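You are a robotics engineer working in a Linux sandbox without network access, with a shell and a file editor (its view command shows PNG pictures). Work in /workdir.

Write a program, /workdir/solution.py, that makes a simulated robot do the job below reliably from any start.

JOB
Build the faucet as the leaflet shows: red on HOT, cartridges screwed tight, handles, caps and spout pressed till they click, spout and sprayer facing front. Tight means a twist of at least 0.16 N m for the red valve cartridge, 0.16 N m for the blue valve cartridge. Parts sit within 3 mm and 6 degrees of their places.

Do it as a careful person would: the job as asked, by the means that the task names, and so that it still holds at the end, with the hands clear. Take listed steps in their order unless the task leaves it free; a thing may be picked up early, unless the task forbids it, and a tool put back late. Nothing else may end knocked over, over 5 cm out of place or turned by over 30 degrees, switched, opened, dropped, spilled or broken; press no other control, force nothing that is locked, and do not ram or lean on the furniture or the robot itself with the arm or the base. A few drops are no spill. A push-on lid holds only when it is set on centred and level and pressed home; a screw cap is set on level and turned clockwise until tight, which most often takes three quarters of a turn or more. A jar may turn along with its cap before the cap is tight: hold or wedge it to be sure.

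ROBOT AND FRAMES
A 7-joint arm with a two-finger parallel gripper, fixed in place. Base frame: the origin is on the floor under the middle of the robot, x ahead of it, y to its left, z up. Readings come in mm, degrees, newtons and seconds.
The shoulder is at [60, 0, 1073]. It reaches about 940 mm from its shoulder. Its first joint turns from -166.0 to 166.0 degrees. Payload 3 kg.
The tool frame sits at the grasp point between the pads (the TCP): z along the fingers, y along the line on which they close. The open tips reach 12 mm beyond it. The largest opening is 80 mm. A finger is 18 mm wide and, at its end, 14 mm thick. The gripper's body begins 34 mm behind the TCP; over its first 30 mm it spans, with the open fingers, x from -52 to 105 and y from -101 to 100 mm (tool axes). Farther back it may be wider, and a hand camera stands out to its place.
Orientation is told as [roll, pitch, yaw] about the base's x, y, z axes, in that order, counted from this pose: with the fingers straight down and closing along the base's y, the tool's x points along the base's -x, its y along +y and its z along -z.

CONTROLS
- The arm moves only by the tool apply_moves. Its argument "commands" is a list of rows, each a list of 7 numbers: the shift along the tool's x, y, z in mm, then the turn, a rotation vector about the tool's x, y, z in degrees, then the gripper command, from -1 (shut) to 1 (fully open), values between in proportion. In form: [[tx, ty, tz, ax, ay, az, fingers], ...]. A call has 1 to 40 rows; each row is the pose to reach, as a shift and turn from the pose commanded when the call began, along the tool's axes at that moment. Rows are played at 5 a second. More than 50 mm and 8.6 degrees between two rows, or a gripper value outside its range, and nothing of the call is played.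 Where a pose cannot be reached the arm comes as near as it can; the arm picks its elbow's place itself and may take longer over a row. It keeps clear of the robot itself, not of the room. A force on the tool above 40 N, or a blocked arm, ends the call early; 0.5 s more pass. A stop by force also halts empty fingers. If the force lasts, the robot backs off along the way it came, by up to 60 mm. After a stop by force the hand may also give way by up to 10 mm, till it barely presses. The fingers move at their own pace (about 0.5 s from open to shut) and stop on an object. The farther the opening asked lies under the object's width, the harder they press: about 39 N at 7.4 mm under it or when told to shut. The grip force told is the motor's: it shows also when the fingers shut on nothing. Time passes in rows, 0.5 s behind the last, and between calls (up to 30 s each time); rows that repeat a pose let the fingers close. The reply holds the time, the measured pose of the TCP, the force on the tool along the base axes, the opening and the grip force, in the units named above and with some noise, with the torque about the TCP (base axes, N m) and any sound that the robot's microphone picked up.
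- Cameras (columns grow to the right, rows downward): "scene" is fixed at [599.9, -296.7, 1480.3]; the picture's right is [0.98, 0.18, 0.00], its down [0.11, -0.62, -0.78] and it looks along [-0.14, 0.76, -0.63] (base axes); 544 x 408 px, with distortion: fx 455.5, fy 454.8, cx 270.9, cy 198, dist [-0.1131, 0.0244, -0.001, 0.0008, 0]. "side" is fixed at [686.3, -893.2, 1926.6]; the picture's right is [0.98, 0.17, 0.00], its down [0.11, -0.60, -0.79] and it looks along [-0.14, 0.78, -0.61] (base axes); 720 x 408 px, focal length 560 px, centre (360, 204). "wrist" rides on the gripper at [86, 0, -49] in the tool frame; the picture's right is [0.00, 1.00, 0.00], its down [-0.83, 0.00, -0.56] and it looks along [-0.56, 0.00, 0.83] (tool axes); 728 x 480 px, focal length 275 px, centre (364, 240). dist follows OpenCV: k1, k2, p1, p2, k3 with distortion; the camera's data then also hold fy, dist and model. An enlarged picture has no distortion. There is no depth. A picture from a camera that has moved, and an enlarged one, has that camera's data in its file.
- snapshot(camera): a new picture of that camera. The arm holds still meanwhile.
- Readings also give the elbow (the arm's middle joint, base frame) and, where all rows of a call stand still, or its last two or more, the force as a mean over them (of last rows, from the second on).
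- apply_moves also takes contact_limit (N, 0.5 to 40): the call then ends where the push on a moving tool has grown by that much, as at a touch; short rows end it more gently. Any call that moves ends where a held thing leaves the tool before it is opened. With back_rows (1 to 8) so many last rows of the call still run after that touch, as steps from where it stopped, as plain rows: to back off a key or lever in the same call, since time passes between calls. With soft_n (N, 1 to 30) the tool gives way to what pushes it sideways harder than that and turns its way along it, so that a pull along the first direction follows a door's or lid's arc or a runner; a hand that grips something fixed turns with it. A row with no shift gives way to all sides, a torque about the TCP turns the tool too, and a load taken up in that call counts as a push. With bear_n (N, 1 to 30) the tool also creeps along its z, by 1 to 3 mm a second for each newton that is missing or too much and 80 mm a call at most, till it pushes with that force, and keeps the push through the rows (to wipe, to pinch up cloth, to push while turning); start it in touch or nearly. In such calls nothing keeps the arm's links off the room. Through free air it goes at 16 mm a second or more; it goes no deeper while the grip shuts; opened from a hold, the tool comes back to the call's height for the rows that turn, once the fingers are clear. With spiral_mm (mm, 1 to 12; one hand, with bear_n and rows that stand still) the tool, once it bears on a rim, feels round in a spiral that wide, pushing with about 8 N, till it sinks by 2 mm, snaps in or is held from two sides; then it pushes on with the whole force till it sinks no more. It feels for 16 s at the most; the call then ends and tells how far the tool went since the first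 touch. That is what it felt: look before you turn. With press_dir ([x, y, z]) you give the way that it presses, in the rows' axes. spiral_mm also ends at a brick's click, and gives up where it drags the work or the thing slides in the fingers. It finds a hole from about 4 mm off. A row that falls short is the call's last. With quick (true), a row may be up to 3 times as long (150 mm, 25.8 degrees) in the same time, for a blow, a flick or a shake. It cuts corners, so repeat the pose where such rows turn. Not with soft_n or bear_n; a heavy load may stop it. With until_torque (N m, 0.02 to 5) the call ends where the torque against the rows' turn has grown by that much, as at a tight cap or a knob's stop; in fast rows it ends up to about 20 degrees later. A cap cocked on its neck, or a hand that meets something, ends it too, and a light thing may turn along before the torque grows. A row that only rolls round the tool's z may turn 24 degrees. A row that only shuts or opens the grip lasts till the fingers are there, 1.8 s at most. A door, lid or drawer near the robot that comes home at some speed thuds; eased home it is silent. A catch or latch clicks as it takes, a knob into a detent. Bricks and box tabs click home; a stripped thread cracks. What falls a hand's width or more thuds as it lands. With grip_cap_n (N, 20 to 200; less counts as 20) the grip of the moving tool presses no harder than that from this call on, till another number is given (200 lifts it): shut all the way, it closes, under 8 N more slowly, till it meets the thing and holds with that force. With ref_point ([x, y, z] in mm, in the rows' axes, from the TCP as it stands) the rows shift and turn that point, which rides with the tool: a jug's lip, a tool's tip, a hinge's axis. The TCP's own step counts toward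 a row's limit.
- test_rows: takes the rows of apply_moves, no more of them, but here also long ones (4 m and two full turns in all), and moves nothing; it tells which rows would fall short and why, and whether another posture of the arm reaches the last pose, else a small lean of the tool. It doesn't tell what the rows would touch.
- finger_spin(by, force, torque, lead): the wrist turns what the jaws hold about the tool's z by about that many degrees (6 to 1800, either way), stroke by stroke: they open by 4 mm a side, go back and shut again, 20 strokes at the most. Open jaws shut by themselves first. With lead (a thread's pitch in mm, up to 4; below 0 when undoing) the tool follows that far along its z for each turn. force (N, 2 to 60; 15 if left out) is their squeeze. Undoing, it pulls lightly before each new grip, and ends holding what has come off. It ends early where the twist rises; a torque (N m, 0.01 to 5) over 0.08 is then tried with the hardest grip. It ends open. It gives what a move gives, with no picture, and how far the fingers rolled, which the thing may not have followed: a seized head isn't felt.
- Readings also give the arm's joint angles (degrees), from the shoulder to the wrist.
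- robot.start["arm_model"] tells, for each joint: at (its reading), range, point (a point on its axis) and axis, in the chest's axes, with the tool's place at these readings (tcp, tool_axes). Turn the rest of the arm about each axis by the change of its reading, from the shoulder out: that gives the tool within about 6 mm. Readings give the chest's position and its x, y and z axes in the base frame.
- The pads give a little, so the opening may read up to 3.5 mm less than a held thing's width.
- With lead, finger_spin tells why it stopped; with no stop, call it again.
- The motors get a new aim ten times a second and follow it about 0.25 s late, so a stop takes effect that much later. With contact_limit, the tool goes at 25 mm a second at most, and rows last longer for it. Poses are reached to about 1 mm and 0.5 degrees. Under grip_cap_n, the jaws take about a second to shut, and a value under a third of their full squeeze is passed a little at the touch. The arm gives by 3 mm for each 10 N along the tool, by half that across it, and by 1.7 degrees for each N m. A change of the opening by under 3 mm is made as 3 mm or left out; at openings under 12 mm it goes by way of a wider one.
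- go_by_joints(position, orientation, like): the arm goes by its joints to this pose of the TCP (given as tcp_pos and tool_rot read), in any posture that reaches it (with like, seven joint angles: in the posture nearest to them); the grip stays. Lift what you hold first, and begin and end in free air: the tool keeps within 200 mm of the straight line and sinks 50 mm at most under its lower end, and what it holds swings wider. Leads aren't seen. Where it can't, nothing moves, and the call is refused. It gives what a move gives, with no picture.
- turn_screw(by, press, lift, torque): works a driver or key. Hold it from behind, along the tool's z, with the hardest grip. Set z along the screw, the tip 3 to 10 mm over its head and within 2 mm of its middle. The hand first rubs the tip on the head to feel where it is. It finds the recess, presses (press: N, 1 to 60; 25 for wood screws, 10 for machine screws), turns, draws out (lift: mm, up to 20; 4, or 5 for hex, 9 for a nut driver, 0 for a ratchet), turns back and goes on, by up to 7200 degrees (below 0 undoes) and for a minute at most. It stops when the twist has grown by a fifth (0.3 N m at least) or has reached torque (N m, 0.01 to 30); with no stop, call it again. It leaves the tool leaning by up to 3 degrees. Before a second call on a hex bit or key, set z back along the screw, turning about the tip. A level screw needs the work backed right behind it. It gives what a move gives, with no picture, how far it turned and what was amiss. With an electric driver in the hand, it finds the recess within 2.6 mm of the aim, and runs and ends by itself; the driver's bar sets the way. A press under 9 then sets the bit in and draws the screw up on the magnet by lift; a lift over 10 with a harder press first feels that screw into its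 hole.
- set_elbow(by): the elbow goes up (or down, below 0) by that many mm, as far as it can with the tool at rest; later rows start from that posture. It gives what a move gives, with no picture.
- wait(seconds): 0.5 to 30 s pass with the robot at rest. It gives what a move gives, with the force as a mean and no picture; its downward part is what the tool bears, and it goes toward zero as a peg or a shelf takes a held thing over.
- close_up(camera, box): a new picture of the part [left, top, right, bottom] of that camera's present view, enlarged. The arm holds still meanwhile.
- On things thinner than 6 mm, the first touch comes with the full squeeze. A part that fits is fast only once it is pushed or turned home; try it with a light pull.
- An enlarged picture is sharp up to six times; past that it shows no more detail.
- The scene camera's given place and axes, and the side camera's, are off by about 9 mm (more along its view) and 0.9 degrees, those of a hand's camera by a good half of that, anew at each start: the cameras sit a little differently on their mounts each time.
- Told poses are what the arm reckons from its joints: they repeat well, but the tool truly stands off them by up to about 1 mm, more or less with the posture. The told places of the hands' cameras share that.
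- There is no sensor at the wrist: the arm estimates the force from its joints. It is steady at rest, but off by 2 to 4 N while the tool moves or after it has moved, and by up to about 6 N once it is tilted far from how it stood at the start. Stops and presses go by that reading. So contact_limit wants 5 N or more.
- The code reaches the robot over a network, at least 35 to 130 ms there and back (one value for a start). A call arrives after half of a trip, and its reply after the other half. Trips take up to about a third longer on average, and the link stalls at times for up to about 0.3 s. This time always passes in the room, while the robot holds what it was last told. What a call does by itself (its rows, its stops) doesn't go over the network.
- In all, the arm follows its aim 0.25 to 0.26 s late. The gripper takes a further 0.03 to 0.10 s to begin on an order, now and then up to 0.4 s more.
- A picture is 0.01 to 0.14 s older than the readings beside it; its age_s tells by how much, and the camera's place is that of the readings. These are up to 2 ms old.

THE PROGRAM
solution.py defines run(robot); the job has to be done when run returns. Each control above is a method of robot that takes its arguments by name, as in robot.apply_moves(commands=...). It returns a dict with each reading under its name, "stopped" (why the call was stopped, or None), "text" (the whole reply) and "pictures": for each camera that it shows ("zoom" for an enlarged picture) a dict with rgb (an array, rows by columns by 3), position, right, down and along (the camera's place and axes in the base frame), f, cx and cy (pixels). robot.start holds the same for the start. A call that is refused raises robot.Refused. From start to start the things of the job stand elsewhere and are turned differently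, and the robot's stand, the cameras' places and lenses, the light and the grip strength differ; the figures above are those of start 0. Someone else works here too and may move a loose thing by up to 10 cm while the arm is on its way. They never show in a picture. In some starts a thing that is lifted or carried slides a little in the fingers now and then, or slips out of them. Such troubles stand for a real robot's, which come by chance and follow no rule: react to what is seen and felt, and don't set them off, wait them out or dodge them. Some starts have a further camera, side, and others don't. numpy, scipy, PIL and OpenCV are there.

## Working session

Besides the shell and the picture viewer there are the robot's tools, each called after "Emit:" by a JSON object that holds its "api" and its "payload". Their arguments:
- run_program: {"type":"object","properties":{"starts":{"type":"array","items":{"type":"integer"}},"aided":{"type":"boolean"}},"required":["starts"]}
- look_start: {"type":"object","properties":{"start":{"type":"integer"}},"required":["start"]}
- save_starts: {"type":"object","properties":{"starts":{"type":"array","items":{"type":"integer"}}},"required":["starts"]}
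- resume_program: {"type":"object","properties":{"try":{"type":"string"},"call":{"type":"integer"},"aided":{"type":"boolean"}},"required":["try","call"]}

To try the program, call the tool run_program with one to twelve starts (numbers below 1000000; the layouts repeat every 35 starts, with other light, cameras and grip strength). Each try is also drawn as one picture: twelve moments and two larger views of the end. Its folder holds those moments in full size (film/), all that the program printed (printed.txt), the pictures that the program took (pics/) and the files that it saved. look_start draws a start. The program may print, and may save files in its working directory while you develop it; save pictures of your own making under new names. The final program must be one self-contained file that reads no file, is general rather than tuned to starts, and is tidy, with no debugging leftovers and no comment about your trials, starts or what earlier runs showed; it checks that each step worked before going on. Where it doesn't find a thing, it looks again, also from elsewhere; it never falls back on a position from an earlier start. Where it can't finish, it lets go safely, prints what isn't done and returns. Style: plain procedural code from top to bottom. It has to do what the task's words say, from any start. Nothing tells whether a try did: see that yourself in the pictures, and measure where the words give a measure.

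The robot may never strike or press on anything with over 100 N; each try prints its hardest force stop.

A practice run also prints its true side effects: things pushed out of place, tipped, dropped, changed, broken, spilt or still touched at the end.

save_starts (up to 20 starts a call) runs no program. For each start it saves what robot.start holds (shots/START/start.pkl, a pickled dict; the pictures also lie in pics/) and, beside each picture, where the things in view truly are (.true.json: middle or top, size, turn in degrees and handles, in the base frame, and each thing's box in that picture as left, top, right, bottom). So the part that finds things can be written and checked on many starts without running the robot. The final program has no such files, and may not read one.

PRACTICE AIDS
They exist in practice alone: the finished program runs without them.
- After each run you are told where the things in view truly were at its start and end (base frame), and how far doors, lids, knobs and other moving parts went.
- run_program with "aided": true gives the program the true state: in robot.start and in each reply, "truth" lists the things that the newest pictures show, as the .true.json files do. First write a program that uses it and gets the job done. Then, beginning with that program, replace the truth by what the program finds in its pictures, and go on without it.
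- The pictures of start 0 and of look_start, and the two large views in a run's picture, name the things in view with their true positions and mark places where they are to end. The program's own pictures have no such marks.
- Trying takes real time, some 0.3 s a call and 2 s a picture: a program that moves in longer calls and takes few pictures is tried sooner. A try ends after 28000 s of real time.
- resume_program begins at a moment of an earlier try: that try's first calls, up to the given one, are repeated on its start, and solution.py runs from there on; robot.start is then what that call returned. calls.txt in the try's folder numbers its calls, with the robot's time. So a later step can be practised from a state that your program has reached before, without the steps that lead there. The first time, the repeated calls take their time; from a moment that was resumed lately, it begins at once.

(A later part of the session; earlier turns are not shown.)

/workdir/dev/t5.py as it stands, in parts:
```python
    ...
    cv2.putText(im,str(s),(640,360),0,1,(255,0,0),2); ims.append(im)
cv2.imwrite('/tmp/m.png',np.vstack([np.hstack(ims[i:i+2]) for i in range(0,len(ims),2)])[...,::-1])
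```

View /workdir/runs/016_start0/film.png

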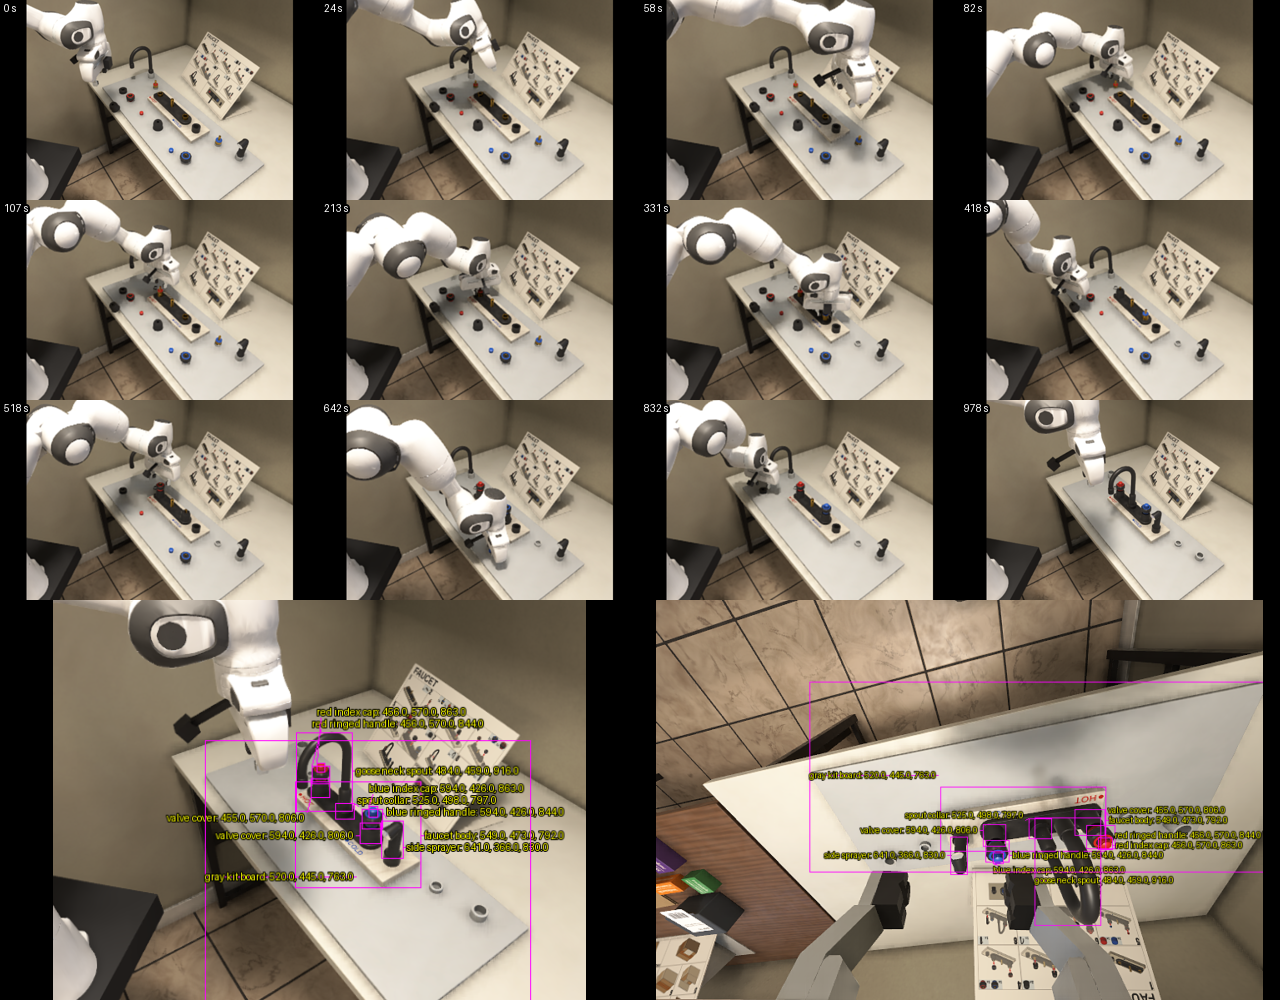

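```bash
cd /workdir; cat > dev/v.py <<'EOF'
import sys,glob,cv2,numpy as np
d=glob.glob('/workdir/runs/%s'%sys.argv[1])[0]; ims=[]
ns=[n for a in sys.argv[2:] for n in (range(int(a.split('-')[0]),int(a.split('-')[1])+1) if '-' in a else [int(a)])]
for n in ns:
    f=glob.glob(d+'/v%03d_*'%n)[0]; im=cv2.imread(f)
    for i in range(0,im.shape[1],486):
        t=im[:,i:i+486].copy(); cv2.putText(t,f.split('/')[-1][:-4],(5,20),0,.7,(0,255,255),2); ims.append(t)
c=3 if len(ims)<=9 else 4
ims+=[ims[0]*0]*(-len(ims)%c)
m=np.vstack([np.hstack(ims[i:i+c]) for i in range(0,len(ims),c)])
cv2.imwrite('/tmp/m.png',m if c==3 else cv2.resize(m,None,fx=.8,fy=.8,interpolation=cv2.INTER_AREA))
EOF
rm -f /tmp/m.png; python3 dev/v.py 016_start0 48 49 50 55 56 57 59 61 65 67 71 73; awk '/===== blue cap/,/v068/' runs/016_start0/log.txt | cut -c1-200 | tail -75 | grep -v "^   [a-z]" | head -64
```

```text
      . apply 1  t 665.9 [595.0, 428.4, 884.0] F [-0.1, 0.1, 0.8] w 17.7 j [-24  83 -26] [ 14  81 -31]  
      . apply 1  t 666.7 [594.0, 428.3, 885.1] F [-0.6, 1.2, 1.3] w 17.7 j [-24  84 -26] [ 13  81 -31]  
      . apply 1  t 667.6 [594.8, 429.7, 885.0] F [-0.1, 0.1, 2.0] w 17.7 j [-24  84 -26] [ 14  82 -31]  
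      . apply 1  t 668.4 [594.3, 428.0, 885.3] F [-0.4, 0.2, 1.0] w 17.7 j [-24  83 -26] [ 14  81 -31]  
      . apply 14 {'contact_limit': 6} t 670.6 [594.9, 428.8, 881.4] F [-0.5, 2.1, 2.1] w 17.7 j [-24  83 -26] [ 14  81 -31] stopped in row 8: the force on the tool changed by as much as was asked; the
      . apply 3 {'bear_n': 6, 'spiral_mm': 3} t 676.5 [595.0, 431.7, 874.3] F [0.5, -0.9, 1.3] w 17.7 j [-24  82 -25] [ 14  80 -30] stopped in row 3: it sank and bears again, or is held from two sides
      . apply 2  t 677.5 [595.0, 431.7, 874.4] F [0.2, -0.9, 0.7] w 17.7 j [-24  82 -25] [ 14  80 -30]  
      . apply 3 {'contact_limit': 6} t 678.7 [595.2, 431.8, 874.1] F [-0.8, -0.4, 4.1] w 17.7 j [-24  83 -26] [ 14  81 -30]  
      . apply 10 {'bear_n': 16} t 681.4 [595.4, 431.8, 873.5] F [-2.9, -3.4, 15.6] w 17.7 j [-24  83 -26] [ 14  81 -30]  
      . apply 2  t 682.4 [595.2, 431.8, 873.6] F [-1.2, -1.7, 10.0] w 17.7 j [-24  83 -26] [ 14  81 -30]  
      . apply 10 {'bear_n': 24} t 685.0 [595.6, 431.9, 873.3] F [-5.9, -6.3, 25.3] w 17.7 j [-24  83 -26] [ 14  81 -30]  
      . apply 2  t 686.0 [595.4, 431.8, 873.5] F [-2.5, -2.9, 13.9] w 17.7 j [-24  83 -26] [ 14  81 -30]  
      . apply 10 {'bear_n': 30} t 688.7 [595.5, 431.0, 870.8] F [-8.3, -9.8, 30.5] w 17.7 j [-24  82 -26] [ 14  80 -30]  
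      . apply 2  t 689.7 [595.4, 431.0, 871.0] F [-3.7, -5.2, 15.2] w 17.7 j [-24  82 -26] [ 14  80 -30]  
      . apply 10 {'bear_n': 30} t 692.3 [595.5, 431.1, 870.8] F [-8.1, -9.7, 30.6] w 17.7 j [-24  82 -26] [ 14  80 -30]  
      . apply 2  t 693.4 [595.4, 431.1, 871.0] F [-4.0, -5.1, 15.3] w 17.7 j [-24  82 -26] [ 14  81 -30]  
      . apply 2  t 695.9 [595.2, 430.4, 872.4] F [-0.6, 0.1, -0.3] w 34.7 j [-24  82 -26] [ 14  81 -30]  
      . apply 5  t 697.5 [598.5, 449.7, 905.2] F [-0.6, 0.8, -1.0] w 34.7 j [-23  89 -27] [ 13  87 -31]  
TROUBLE the blue cap is not home
      . apply 2  t 698.8 [598.5, 449.6, 905.2] F [-0.7, 0.8, -1.0] w 50.8 j [-23  89 -27] [ 13  87 -31]  
      . apply 5  t 700.4 [601.7, 465.0, 941.8] F [0.0, 0.4, 0.4] w 50.8 j [-23  96 -28] [ 13  95 -32]  
      . apply 2  t 701.7 [601.9, 465.4, 942.2] F [0.3, 0.6, 0.5] w 79.8 j [-23  96 -28] [ 13  95 -32]  
      . apply 12  t 704.8 [602.0, 433.4, 924.6] F [0.7, 0.6, 1.6] w 79.8 j [-9 56  5] [ 0 55  0]  
      . apply 19  t 709.4 [587.3, 432.6, 923.9] F [-0.6, 0.2, 1.4] w 79.8 j [ -24   56 -105] [   0   53 -119]  
   PLAN blue cap cost 51 grip [ 0.   0.  16.5] lean 0 final
      . apply 2  t 712.4 [587.4, 432.6, 924.0] F [-0.5, 0.2, 1.2] w 35.4 j [ -24   56 -105] [   0   53 -119]  
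      . apply 16  t 716.2 [593.8, 425.9, 920.4] F [-0.1, 0.1, 1.9] w 35.4 j [-13  53 -22] [  0  53 -30]  
      . apply 2  t 717.4 [594.7, 427.4, 905.9] F [-0.7, -0.3, 1.6] w 35.4 j [-13  53 -22] [  0  52 -30]  
      . apply 1  t 718.2 [593.8, 426.0, 904.7] F [0.2, -0.2, 0.8] w 35.4 j [-13  52 -22] [  0  51 -30]  
      . apply 1  t 719.1 [593.8, 426.1, 905.4] F [-0.2, -0.2, 0.8] w 35.4 j [-13  52 -22] [  0  51 -30]  
      . apply 1  t 719.9 [593.7, 426.2, 905.3] F [0.0, -1.2, -0.3] w 35.4 j [-14  52 -22] [  0  51 -30]  
      . apply 8 {'contact_limit': 9} t 722.1 [594.1, 426.5, 875.3] F [0.9, 0.2, 1.2] w 35.4 j [-14  49 -22] [  0  48 -30]  
      . apply 1  t 723.0 [594.1, 426.5, 875.4] F [0.4, -0.7, 1.2] w 35.4 j [-14  49 -22] [  0  48 -30]  
      . apply 1  t 723.8 [594.1, 426.4, 875.3] F [0.4, -0.7, 1.0] w 35.4 j [-14  49 -22] [  0  48 -30]  
      . apply 1  t 724.8 [594.0, 426.5, 875.2] F [0.7, -1.1, 1.6] w 35.4 j [-14  49 -21] [  0  48 -30]  
      . apply 1  t 725.7 [594.1, 426.2, 875.3] F [-1.0, -0.7, 2.2] w 35.4 j [-14  49 -22] [  0  48 -30]  
      . apply 2  t 727.1 [593.8, 426.0, 875.4] F [-1.2, -0.4, 1.6] w 17.7 j [-14  49 -22] [  0  48 -30]  
      . apply 11 {'contact_limit': 9} t 729.9 [593.9, 426.0, 881.0] F [0.0, 0.6, 0.7] w 17.7 j [-14  50 -22] [  0  49 -30]  
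      . apply 2  t 730.9 [593.7, 426.5, 892.1] F [1.1, -1.3, 0.9] w 17.7 j [-14  50 -22] [  0  50 -30]  
      . apply 26  t 738.0 [592.5, 427.3, 891.9] F [-1.5, -0.3, 0.8] w 17.7 j [28 84 52] [-38  88  47]  
      . apply 2  t 739.3 [592.2, 426.4, 884.1] F [-0.4, -0.5, 1.7] w 17.7 j [27 82 52] [-38  86  47]  
      . apply 1  t 740.2 [592.3, 426.4, 884.1] F [0.2, -0.2, 1.8] w 17.7 j [27 83 52] [-38  87  47]  
      . apply 1  t 741.0 [592.3, 426.4, 884.0] F [0.3, -0.2, 1.8] w 17.7 j [27 83 52] [-38  87  47]  
      . apply 13 {'contact_limit': 6} t 743.7 [592.1, 426.8, 877.3] F [-1.9, -1.0, 2.2] w 17.7 j [27 82 51] [-38  86  47] stopped in row 10: the force on the tool changed by as much as was asked; the 
      . apply 10 {'bear_n': 16} t 746.3 [592.1, 427.3, 876.8] F [-4.6, -1.2, 15.8] w 17.7 j [27 83 51] [-38  87  47]  
      . apply 2  t 747.4 [592.1, 427.3, 876.9] F [-3.2, -0.6, 9.9] w 17.7 j [27 83 52] [-38  87  47]  
      . apply 10 {'bear_n': 24} t 750.0 [590.6, 430.2, 871.5] F [-7.3, 2.3, 21.4] w 17.9 j [27 83 51] [-39  86  46]  
      . apply 2  t 751.1 [590.4, 429.7, 871.4] F [-4.2, 2.7, 9.7] w 17.7 j [27 83 51] [-38  86  46]  
      . apply 10 {'bear_n': 30} t 753.8 [590.6, 429.7, 871.0] F [-11.6, -0.8, 29.9] w 17.7 j [27 83 51] [-38  87  46]  
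      . apply 2  t 754.8 [590.4, 429.5, 871.1] F [-5.5, 3.4, 13.4] w 17.7 j [27 83 51] [-38  86  46]  
      . apply 10 {'bear_n': 30} t 757.5 [590.6, 429.6, 871.0] F [-11.9, -0.6, 29.9] w 17.7 j [27 83 51] [-38  87  46]  
      . apply 2  t 758.5 [590.5, 429.6, 871.1] F [-5.4, 1.4, 13.4] w 17.7 j [27 83 51] [-38  86  46]  
      . apply 2  t 760.6 [590.1, 429.8, 871.4] F [-0.2, -0.3, -0.3] w 34.7 j [27 82 51] [-38  86  46]  
      . apply 5  t 762.2 [619.8, 409.6, 896.3] F [-0.7, -0.6, 1.3] w 34.7 j [26 89 52] [-37  92  48]  
TROUBLE the blue cap is not home
      . apply 2  t 763.4 [620.2, 410.1, 896.6] F [-1.0, -1.0, 0.7] w 50.8 j [26 89 53] [-37  92  48]  
      . apply 4  t 764.9 [644.7, 394.6, 923.9] F [0.3, -0.3, 1.3] w 50.8 j [25 96 54] [-36  99  50]  
      . apply 2  t 766.1 [644.6, 394.7, 923.8] F [0.2, -0.4, 1.4] w 79.8 j [25 96 54] [-36  99  50]  
      . apply 14  t 769.6 [598.4, 430.4, 925.9] F [0.1, -0.8, 0.4] w 79.8 j [-6 54 33] [ 0 54 29]  
      . apply 19  t 774.2 [586.8, 435.7, 925.6] F [0.1, -0.9, 0.0] w 79.8 j [-20  55 -77] [  0  53 -89]  
```

View /tmp/m.png

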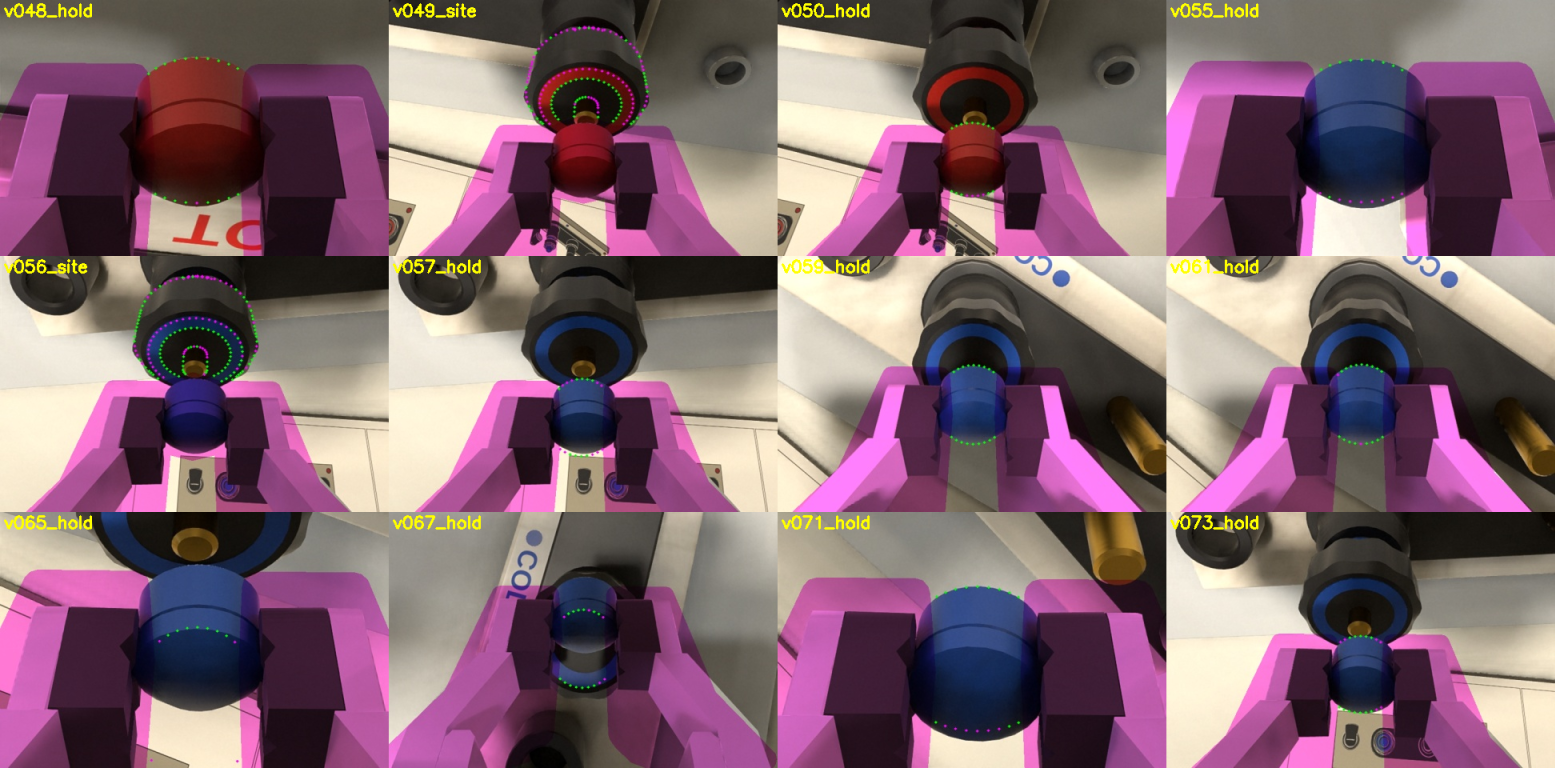

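```bash
cd /workdir; ls runs/016_start0/pics | wc -l; ls runs/016_start0/pics | sed -n '1,6p;120,132p' | tr '\n' ' '; cat runs/016_start0/pics/$(ls runs/016_start0/pics | grep json | sed -n 62p); du -sh runs/016_start0; df -h /workdir | tail -1; python3 - <<'EOF'
import glob,cv2,numpy as np
F=sorted(glob.glob('/workdir/runs/016_start0/pics/*.png'))
ims=[]
for f in F[58:74]:
    t=cv2.resize(cv2.imread(f),(400,264),interpolation=cv2.INTER_AREA); t=np.clip((t/255.)**.7*255,0,255).astype(np.uint8); cv2.putText(t,f.split('/')[-1],(5,20),0,.6,(0,255,255),2); ims.append(t)
cv2.imwrite('/tmp/m.png',np.vstack([np.hstack(ims[i:i+4]) for i in range(0,16,4)]))
EOF
```

```text
224
000_scene.json 000_scene.png 000_side.json 000_side.png 000_wrist.json 000_wrist.png 298_zoom.png 302_zoom.json 302_zoom.png 305_zoom.json 305_zoom.png 315_zoom.json 315_zoom.png 318_zoom.json 318_zoom.png 320_zoom.json 320_zoom.png 331_zoom.json 331_zoom.png {"position": [334.0, 386.4, 864.0], "right": [-0.8187, 0.5742, -0.0054], "down": [0.4717, 0.6778, 0.5639], "along": [0.3274, 0.4591, -0.8259], "f": 1267.2, "cx": 375.5, "cy": 138.5, "age_s": 0.037}56M	runs/016_start0
/dev/vda        252G  2.4G   79G   3% /
```

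View /tmp/m.png

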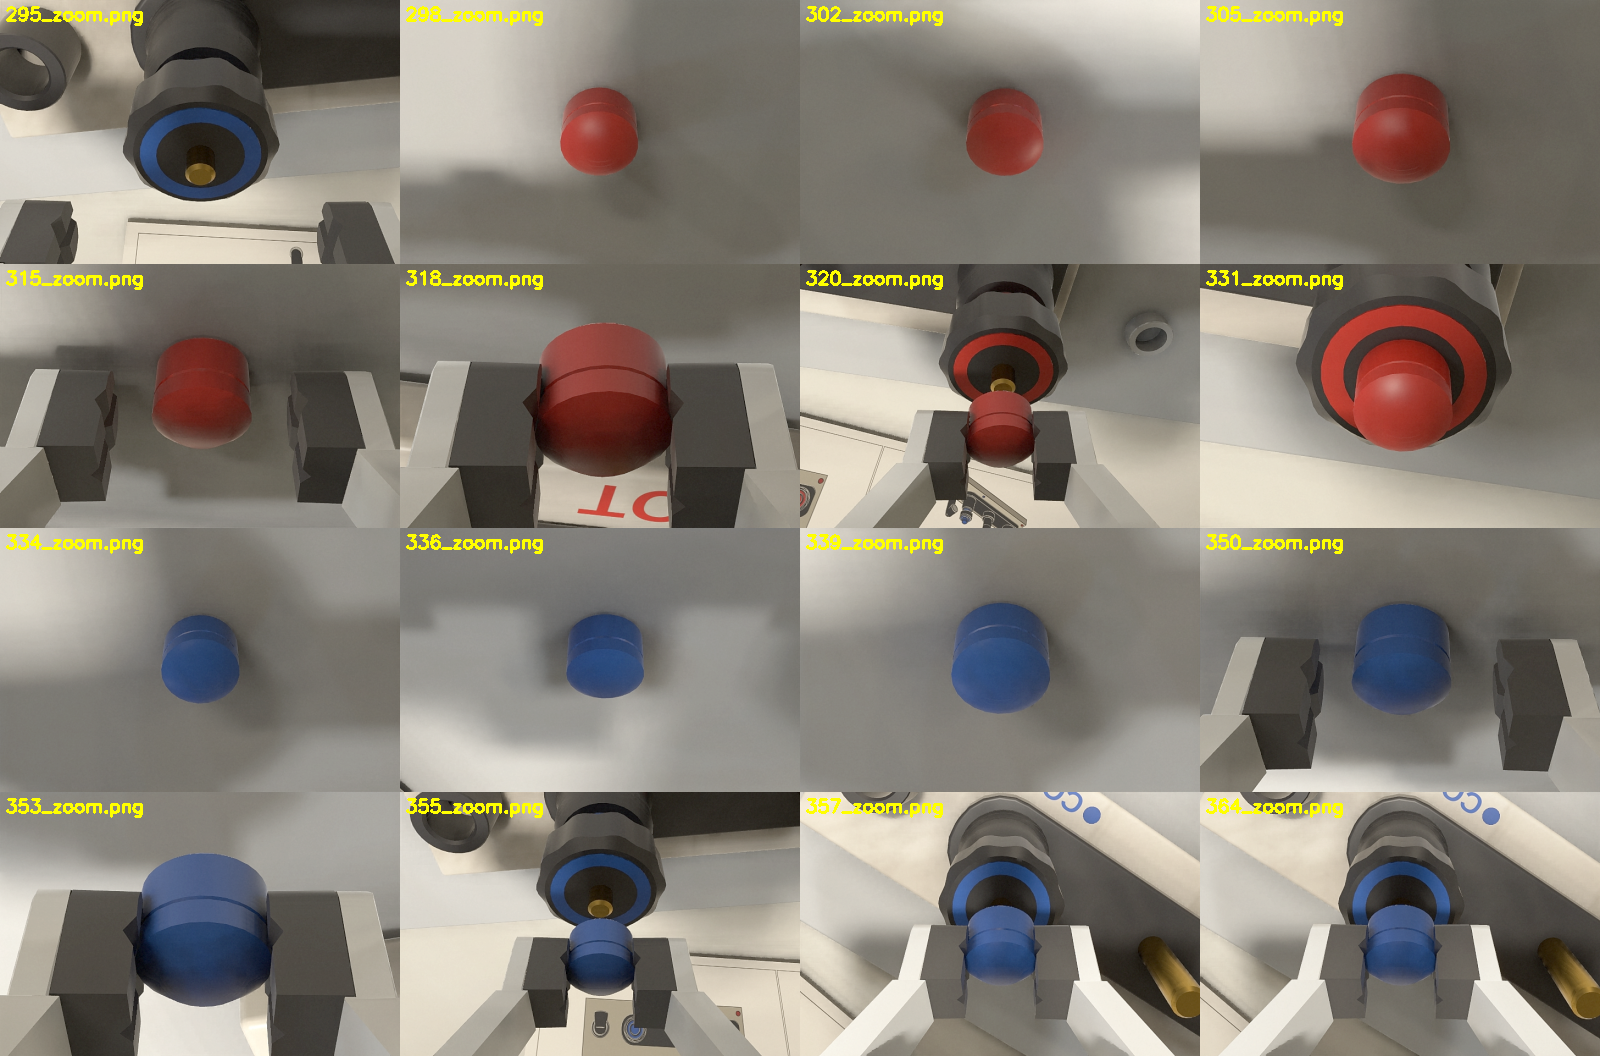

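```bash
cd /workdir && wc -l src/*.py && cat src/a_vision.py
```

```text
  379 src/a_vision.py
  178 src/b_find.py
  262 src/c_plan.py
  104 src/d_move.py
  260 src/e_look.py
  329 src/f_job.py
   37 src/z_dev.py
 1549 total
"""Builds the faucet kit: finds the parts with the hand camera, then fits them in the leaflet's order.

Lengths are in mm and angles in degrees. A pose is a pair (position, rotation matrix).
"""
import cv2
import numpy as np
from scipy.spatial.transform import Rotation


UP = np.array([0., 0., 1.])
DARK, RED, BLUE, BRASS, PLAIN, SEAM = range(6)


class Trouble(Exception):
    """A step did not come out as it should."""


# ---------------------------------------------------------------- poses

def unit(v):
    return v / (np.linalg.norm(v, axis=-1, keepdims=True) + 1e-12)


def turn(vector):
    return Rotation.from_rotvec(np.array(vector, float), degrees=True).as_matrix()


def turn_of(rot):
    return Rotation.from_matrix(rot).as_rotvec(degrees=True)


def yawed(angle):
    return turn([0, 0, angle])


def angle_between(a, b):
    return np.degrees(np.arccos(np.clip(unit(a) @ unit(b), -1, 1)))


def swing(a, b):
    """The shortest turn that takes direction a to direction b."""
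    axis = np.cross(a, b)
    return turn(angle_between(a, b) * unit(axis if axis.any() else np.cross(a, [1, 2, 3])))


def chain(a, b):
    return a[0] + a[1] @ b[0], a[1] @ b[1]


def inverse(a):
    return -a[1].T @ a[0], a[1].T


def point_of(pose, point):
    return pose[0] + np.array(point, float) @ pose[1].T


def shifted(pose, by):
    return pose[0] + by, pose[1]


# ---------------------------------------------------------------- shapes of the kit

def solid(profile, at=(0, 0, 0), axis=(0, 0, 1)):
    """A solid of revolution from rows (radius, height, tint of the stretch that follows)."""
    profile = np.array(profile, float)
    low = profile[:, 1].min() - 1
    fill = np.zeros((int((profile[:, 1].max() - low + 2) * 4), int((profile[:, 0].max() + 2) * 4)), np.uint8)
    cv2.fillPoly(fill, [np.round((profile[:, :2] - [0, low]) * 4).astype(np.int32)], 1)
    drums = [(z0, z1, max(r0, r1)) for (r0, z0, _), (r1, z1, _) in zip(profile, profile[1:]) if z1 > z0 + 0.5]
    return dict(profile=profile, at=np.array(at, float), axes=swing(UP, np.array(axis, float)).T, low=low, drums=drums,
                fill=cv2.erode(fill, np.ones((3, 3), np.uint8)))


def cartridge_shape(tint):
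    return [solid([(0, 0, BRASS), (8, 0, BRASS), (8.75, 1, BRASS), (8.75, 14.1, BRASS), (13.45, 14.1, BRASS),
                   (13.45, 25.9, tint), (13.3, 30.6, tint), (4.9, 30.8, BRASS), (4.9, 52.1, BRASS),
                   (3.9, 53.1, BRASS), (0, 53.1, BRASS)])]


def handle_shape(tint):
    return [solid([(0, 0, DARK), (13.6, 0, DARK), (13.6, 0.7, tint), (13.6, 7.3, DARK), (22.1, 14.4, DARK),
                   (22.1, 26.8, DARK), (18.5, 31.4, DARK), (16.5, 31.4, tint), (12.4, 31.4, DARK),
                   (4.1, 31.4, BRASS), (4.1, 38, BRASS), (3.1, 39, BRASS), (0, 39, BRASS)])]


def cap_shape(tint):
    return [solid([(0, 0, tint), (9.5, 0, tint), (9.5, 11, tint), (6.5, 12.8, tint), (3.2, 13.7, tint), (0, 14, tint)])]


def cover_shape():
    return [solid([(0, 0, DARK), (23.9, 0, DARK), (23.9, 2.5, DARK), (21.45, 6.6, DARK), (21.45, 28.2, DARK),
                   (17.8, 36.3, DARK), (0, 36.3, DARK)])]


def collar_shape():
    return [solid([(0, 0, DARK), (21.9, 0, DARK), (21.9, 17.8, DARK), (0, 17.8, DARK)])]


def arc_point(angle):
    """A point on the middle line of the spout's bend, 0 at the stem and 180 at the nozzle."""
    return np.array([0, 58 * np.cos(np.radians(angle)) - 58, 151 + 58 * np.sin(np.radians(angle))])


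def spout_shape():
    shape = [solid([(0, 0, DARK), (14.8, 0, DARK), (14.8, 50.7, DARK), (10.1, 54.7, DARK), (10.1, 151, SEAM), (0, 151, SEAM)]),
             solid([(0, 113, DARK), (12.2, 113, DARK), (12.2, 137, DARK), (10.1, 137, DARK), (10.1, 151, SEAM),
                    (0, 151, SEAM)], (0, -116, 0))]
    for angle in range(0, 180, 15):
        run = arc_point(angle + 15) - arc_point(angle)
        length = np.linalg.norm(run)
        shape.append(solid([(0, 0, SEAM), (10.1, 0, DARK), (10.1, length, SEAM), (0, length, SEAM)], arc_point(angle), run))
    return shape


def sprayer_shape():
    return [solid([(0, 0, DARK), (9.8, 0, DARK), (9.8, 23, DARK), (14.8, 23, DARK), (14.8, 32.4, DARK),
                   (12.4, 35.6, DARK), (13.3, 103.5, DARK), (10.3, 107.5, DARK), (0, 107.5, DARK)]),
            solid([(0, 0, DARK), (10.7, 0, DARK), (14.6, 30.9, DARK), (12, 30.9, PLAIN), (0, 30.9, PLAIN)],
                  (0, 1.5, 102.6), (0, -0.962, -0.272))]


def seat_solid(x):
    return solid([(0, 36.3, PLAIN), (13.7, 36.3, BRASS), (13.7, 49.8, BRASS), (13, 50.5, BRASS), (10.4, 50.5, BRASS),
                  (9.7, 49.8, PLAIN), (9.7, 37.3, PLAIN), (0, 37.3, PLAIN)], (x, 0, 0))


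def dot_solid(x, tint):
    return solid([(0, 21.3, PLAIN), (6, 21.3, PLAIN), (6, 22.3, PLAIN), (4.9, 22.3, tint), (0, 22.3, tint)], (x, -41.8, 0))


# The body's frame: origin under the middle of its slab, x from HOT to the sprayer's holder, y to its back.
HOT, POST, COLD, HOLDER = -135, -35, 65, 140
BODY = [seat_solid(HOT), seat_solid(COLD),
        solid([(0, 36.3, PLAIN), (7.7, 36.3, BRASS), (7.7, 78.7, BRASS), (6.7, 79.7, BRASS), (0, 79.7, BRASS)], (POST, 0, 0)),
        solid([(0, 22.3, DARK), (18.8, 22.3, DARK), (18.8, 47.3, DARK), (18.1, 48, DARK), (0, 48, DARK)], (HOLDER, 0, 0)),
        dot_solid(-166, RED), dot_solid(34, BLUE)]


def inside(piece, points):
    q = (points - piece['at']) @ piece['axes'].T
    row = np.clip((q[..., 2] - piece['low']) * 4 + 0.5, 0, piece['fill'].shape[0] - 1).astype(int)
    column = np.minimum(np.hypot(q[..., 0], q[..., 1]) * 4 + 0.5, piece['fill'].shape[1] - 1).astype(int)
    return piece['fill'][row, column] > 0


def skin(shape, inset=0.0, around=8, spacing=12):
    """Points just under a shape's surface, with their tints, but for those that a later solid encloses."""
    rows = np.zeros((0, 4))
    for piece in shape:
        rows = rows[~inside(piece, rows[:, :3])]
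        for (r0, z0, tint), (r1, z1, _) in zip(piece['profile'], piece['profile'][1:]):
            length = np.hypot(r1 - r0, z1 - z0)
            for share in np.linspace(0, 1, 2 + int(length / spacing)) if length > 1.5 else []:
                r = max(0, r0 + share * (r1 - r0) - inset * (z1 - z0) / length)
                z = z0 + share * (z1 - z0) + inset * (r1 - r0) / length
                a = np.arange(around) * 2 * np.pi / around
                ring = np.c_[r * np.cos(a), r * np.sin(a), z + 0 * a] @ piece['axes'] + piece['at']
                rows = np.vstack([rows, np.c_[ring, tint + 0 * a]])
    return np.unique(rows.round(1), axis=0)


def moved(shape, by):
    return [dict(piece, at=piece['at'] + by) for piece in shape]


def plain(shape):
    """The shape as something that hides edges and shows none."""
    return [dict(piece, profile=piece['profile'] * [1, 1, 0] + [0, 0, PLAIN]) for piece in shape]


def make_kind(name, shape, middle, **facts):
    points = np.unique(skin(shape)[:, :3], axis=0)
    return dict(name=name, shape=shape, skin=points, middle=np.array(middle, float),
                size=np.linalg.norm(points - middle, axis=1).max(), **facts)


# middle: the point to grip; width: across it. The heights are those of the part's foot over the kit board:
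# hover to aim from, entry where it first meets its mate, rest where it slides to, home where it ends.
def cartridge(name, tint):
    return make_kind(name, cartridge_shape(tint), rank=2, round=True, middle=(0, 0, 24.5), width=27,
                     hover=63, entry=50.5, rest=41, home=36.5, joint='thread')


def handle(name, tint):
    return make_kind(name, handle_shape(tint), rank=2, round=True, middle=(0, 0, 21), width=44,
                     hover=105, entry=89.6, rest=74, home=72.5, joint='click')


def cap(name, tint):
    return make_kind(name, cap_shape(tint), rank=3, round=True, middle=(0, 0, 6), width=19,
                     hover=123, entry=111.5, rest=106, home=104, joint='click')


COVER = make_kind('valve cover', cover_shape(), rank=4, round=True, middle=(0, 0, 19), width=43,
                  hover=98, entry=67.5, rest=36.2, home=36.2, joint='loose')
COLLAR = make_kind('spout collar', collar_shape(), rank=4, round=True, middle=(0, 0, 9), width=44,
                   hover=94, entry=79.7, rest=36.2, home=36.2, joint='loose')
SPOUT = make_kind('spout', spout_shape(), rank=0, round=False, middle=(0, -40, 140), width=21,
                  hover=92, entry=79.7, rest=55.3, home=54, joint='click', stand=34)
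SPRAYER = make_kind('sprayer', sprayer_shape(), rank=1, round=False, middle=(0, 0, 75), width=27,
                    hover=60, entry=48, rest=22.3, home=22.3, joint='loose', stand=20)

STEPS = [(cartridge('red cartridge', RED), HOT), (cartridge('blue cartridge', BLUE), COLD),
         (COVER, HOT), (COVER, COLD),
         (handle('red handle', RED), HOT), (handle('blue handle', BLUE), COLD),
         (cap('red cap', RED), HOT), (cap('blue cap', BLUE), COLD),
         (COLLAR, POST), (SPOUT, POST), (SPRAYER, HOLDER)]


# ---------------------------------------------------------------- fitting outlines to pictures

def make_view(picture, mount):
    """A picture split into tints. mount is the shared correction (shift, turn) of its camera's told pose."""
    rgb = picture['rgb'].astype(np.float32)
    red, green, blue = np.log(rgb + 16).transpose(2, 0, 1)
    tints = np.dstack([-(red + green + blue) / 3, red - green, blue - red, green - blue])
    return dict(rgb=cv2.GaussianBlur(rgb, (0, 0), 0.6), tints=tints, blurred={}, clear=np.ones(red.shape, np.uint8),
                mount=mount, place=np.array(picture['position'], float), f=picture['f'],
                axes=np.array([picture['right'], picture['down'], picture['along']], float),
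                middle=np.array([picture['cx'], picture['cy']]))


def camera(view):
    return view['place'] + view['mount'][:3] @ view['axes'], turn(view['mount'][3:]) @ view['axes']


def project(view, points):
    eye, axes = camera(view)
    q = (points - eye) @ axes.T
    depth = np.maximum(q[..., 2], 1.0)
    return q[..., :2] / depth[..., None] * view['f'] + view['middle'], depth


def in_sight(view, pixels):
    height, width = view['clear'].shape
    shown = (pixels > 3).all(-1) & (pixels < [width - 4, height - 4]).all(-1)
    shown[shown] = view['clear'][pixels[shown][:, 1].astype(int), pixels[shown][:, 0].astype(int)] > 0
    return shown


def screened(view, groups):
    """The view without what lies behind groups of balls (x, y, z, radius)."""
    clear = view['clear'].copy()
    ring = np.array([yawed(angle)[:2, 0] for angle in range(0, 360, 30)])
    for balls in groups:
        pixels, depth = project(view, balls[:, :3])
        if depth.min() > 20:
            corners = pixels[:, None] + ring * (balls[:, 3] * view['f'] / depth + 2)[:, None, None]
            cv2.fillConvexPoly(clear, cv2.convexHull(corners.reshape(-1, 2).astype(np.int32)), 0)
    return dict(view, clear=clear)


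def behind(view, things):
    """The view without what the things hide."""
    groups = [point_of(thing['pose'], skin([piece], spacing=99)[:, :3]) for thing in things for piece in thing['kind']['shape']]
    return screened(view, [np.c_[points, np.full(len(points), 2)] for points in groups])


def solid_edges(piece, eye):
    """Rows (point, direction along the edge, direction off the surface, tint) of a solid's rims and silhouettes."""
    eye = piece['axes'] @ (eye - piece['at'])
    corners, tint = piece['profile'][:, :2], piece['profile'][:-1, 2]
    runs = np.diff(corners, axis=0)
    lengths = np.linalg.norm(runs, axis=1)
    runs = runs / lengths[:, None]
    normals = runs[:, ::-1] * [1, -1]
    distance, bearing = np.hypot(eye[0], eye[1]), np.arctan2(eye[1], eye[0])
    rows = []
    for i, (r, z) in enumerate(corners[:-1]):
        if i and r > 0 and SEAM not in tint[i - 1:i + 1]:
            a = np.linspace(0, 2 * np.pi, int(16 + 2 * round(r)), endpoint=False)
            c, s, o = np.cos(a), np.sin(a), np.zeros_like(a)
            facing = [normals[k, 0] * (distance * np.cos(a - bearing) - r) + normals[k, 1] * (eye[2] - z) > 0
                      for k in (i - 1, i)]
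            convex = runs[i - 1] @ normals[i] > 0
            for k, sign in ((0, 1), (1, -1)):
                out, up = sign * runs[i - 1 + k]
                own, other = tint[i - 1 + k], tint[i - k]
                shows = facing[k] & np.where(facing[1 - k], own != other and (own != DARK or other == PLAIN), convex)
                rows.append(np.array([r * c, r * s, z + o, -s, c, o, out * c, out * s, up + o, own + o]).T[shows])
        if normals[i, 0] > 0.3 and lengths[i] > 1.9:
            count = max(1, int(lengths[i] / 2 + 0.3))
            rs, zs = (corners[i] + np.outer((np.arange(count) + 0.5) / count * lengths[i], runs[i])).T
            cosine = (rs - normals[i, 1] * (eye[2] - zs) / normals[i, 0]) / distance
            for sign in (1, -1):
                a = bearing + sign * np.arccos(np.clip(cosine, -1, 1))
                c, s, o = np.cos(a), np.sin(a), np.zeros_like(a)
                rows.append(np.array([rs * c, rs * s, zs, runs[i, 0] * c, runs[i, 0] * s, runs[i, 1] + o, normals[i, 0] * c,
                                      normals[i, 0] * s, normals[i, 1] + o, tint[i] + o]).T[abs(cosine) < 1])
    rows = np.vstack(rows)
    rows[:, :9] = (rows[:, :9].reshape(-1, 3, 3) @ piece['axes']).reshape(-1, 9)
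    rows[:, :3] += piece['at']
    return rows[rows[:, 9] < PLAIN]


def hidden(shape, points, eye):
    """Which points the shape hides from the eye."""
    steps = np.r_[np.arange(1, 12, 0.75), np.arange(12, 70, 2.5), np.arange(70, 240 if len(shape) > 12 else 0, 6)]
    rays = points[:, None] + unit(eye - points)[:, None] * steps[:, None]
    return np.any([inside(piece, rays).any(1) for piece in shape], 0)


def outline(shape, pose, view):
    """The shape's visible edge points with their pixels, outward directions, mm per pixel and tints."""
    eye = point_of(inverse(pose), camera(view)[0])
    rows = np.vstack([solid_edges(piece, eye) for piece in shape])
    rows = rows[in_sight(view, project(view, point_of(pose, rows[:, :3]))[0])]
    rows = rows[~hidden(shape, rows[:, :3], eye)]
    points = point_of(pose, rows[:, :3] + 0.05 * np.array([0 * rows[:, :3], rows[:, 3:6], rows[:, 6:9]]))
    (pixels, along, off), depth = project(view, points)
    normals = unit(along - pixels)[:, ::-1] * [1, -1]
    normals *= np.sign((normals * (off - pixels)).sum(1))[:, None]
    return points[0], pixels, normals, depth[0] / view['f'], rows[:, 9].astype(int)


def sample(image, pixels, normals, offsets):
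    at = (pixels[:, None] - 0.5 + normals[:, None] * offsets[..., None]).astype(np.float32)
    return cv2.remap(image, at[..., 0], at[..., 1], cv2.INTER_LINEAR, borderMode=cv2.BORDER_REPLICATE)


def find_edges(view, pixels, normals, tint, reach):
    """How many pixels along each normal the tint falls off, and how clearly."""
    step = max(0.7, reach / 10)
    level = int(round(np.log2(max(step, 1.0))))
    if level not in view['blurred']:
        view['blurred'][level] = cv2.GaussianBlur(view['tints'], (0, 0), 0.7 * 2 ** level)
    count = max(3, int(reach / step))
    offsets = np.arange(-count - 1, count + 2) * step
    each = np.arange(len(pixels))
    values = sample(view['blurred'][level], pixels, normals, np.r_[offsets[0] - step, offsets, offsets[-1] + step])
    drop = values[each, :-2, tint] - values[each, 2:, tint]
    peak = (drop[:, 1:-1] >= drop[:, :-2]) & (drop[:, 1:-1] >= drop[:, 2:])
    merit = np.minimum(drop, 0.25 + 0.2 * drop)[:, 1:-1] * peak * np.exp(-0.7 * (offsets[1:-1] / offsets[-2]) ** 2)
    best = merit.argmax(1) + 1
    shift = offsets[best]
    # Blur shifts an edge in the logarithmic tints, so its exact place is taken from the plain colours.
    for _ in range(2):
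        colours = sample(view['rgb'], pixels, normals, shift[:, None] + np.linspace(-2, 2, 9))
        contrast = colours[:, 0] - colours[:, -1]
        share = ((colours - colours[:, -1:]) * contrast[:, None]).sum(2) / ((contrast ** 2).sum(1)[:, None] + 1)
        shift = shift + 0.5 * (np.clip(share, 0, 1).sum(1) - 4.5)
    return shift, np.clip((drop[each, best] - 0.03) / 0.12, 0, 1) * (merit.max(1) > 0)


def fit(shape, pose, views, slack, reaches, pivot=(0, 0, 0), frame=np.eye(3), mount_slack=(0,) * 6):
    """Moves the pose till the shape's outline lies on the pictures' edges; gives it with the share that matches.

    slack is how unsure the pose is: three shifts and three turns about the pivot, along the frame's axes.
    With mount_slack the mount of the views' camera is fitted too.
    """
    slack = np.r_[slack, mount_slack] + 1e-9
    pivot = np.array(pivot, float)
    centre, rot, gone, score = point_of(pose, pivot), pose[1], np.zeros(12), 0
    for reach in reaches:
        rows = []
        for view in views:
            points, pixels, normals, scale, tint = outline(shape, (centre - rot @ pivot, rot), view)
            if len(points) < 8:
                continue
            shift, trust = find_edges(view, pixels, normals, tint, reach / np.median(scale))
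            eye, axes = camera(view)
            seen = np.c_[normals, -(normals * (pixels - view['middle'])).sum(1) / view['f']]
            push = seen @ axes
            rows.append(np.c_[push @ frame, np.radians(np.cross(points - centre, push) @ frame), -seen,
                              np.radians(np.cross((points - eye) @ axes.T, seen)), shift * scale, trust, scale])
        if not rows:
            return pose, 0
        rows = np.vstack(rows)
        slope, (miss, trust, scale) = rows[:, :12] * slack, rows[:, 12:].T
        step = np.zeros(12)
        for spread in (0.6, 0.6, 0.6, 0.3, 0.3, 0.3, 0.3):
            weight = 4 * trust / (1 + scale ** 2) / (1 + ((miss - slope @ step) / (reach * spread)) ** 2) ** 2
            step = np.linalg.solve((slope.T * weight) @ slope + np.eye(12), (slope.T * weight) @ miss - gone)
        score = np.mean(trust * (abs(miss - slope @ step) < np.hypot(0.5, 0.6 * scale)))
        gone, step = gone + step, step * slack
        centre, rot = centre + frame @ step[:3], turn(frame @ step[3:6]) @ rot
        views[0]['mount'] += step[6:]
    return (centre - rot @ pivot, rot), score
```

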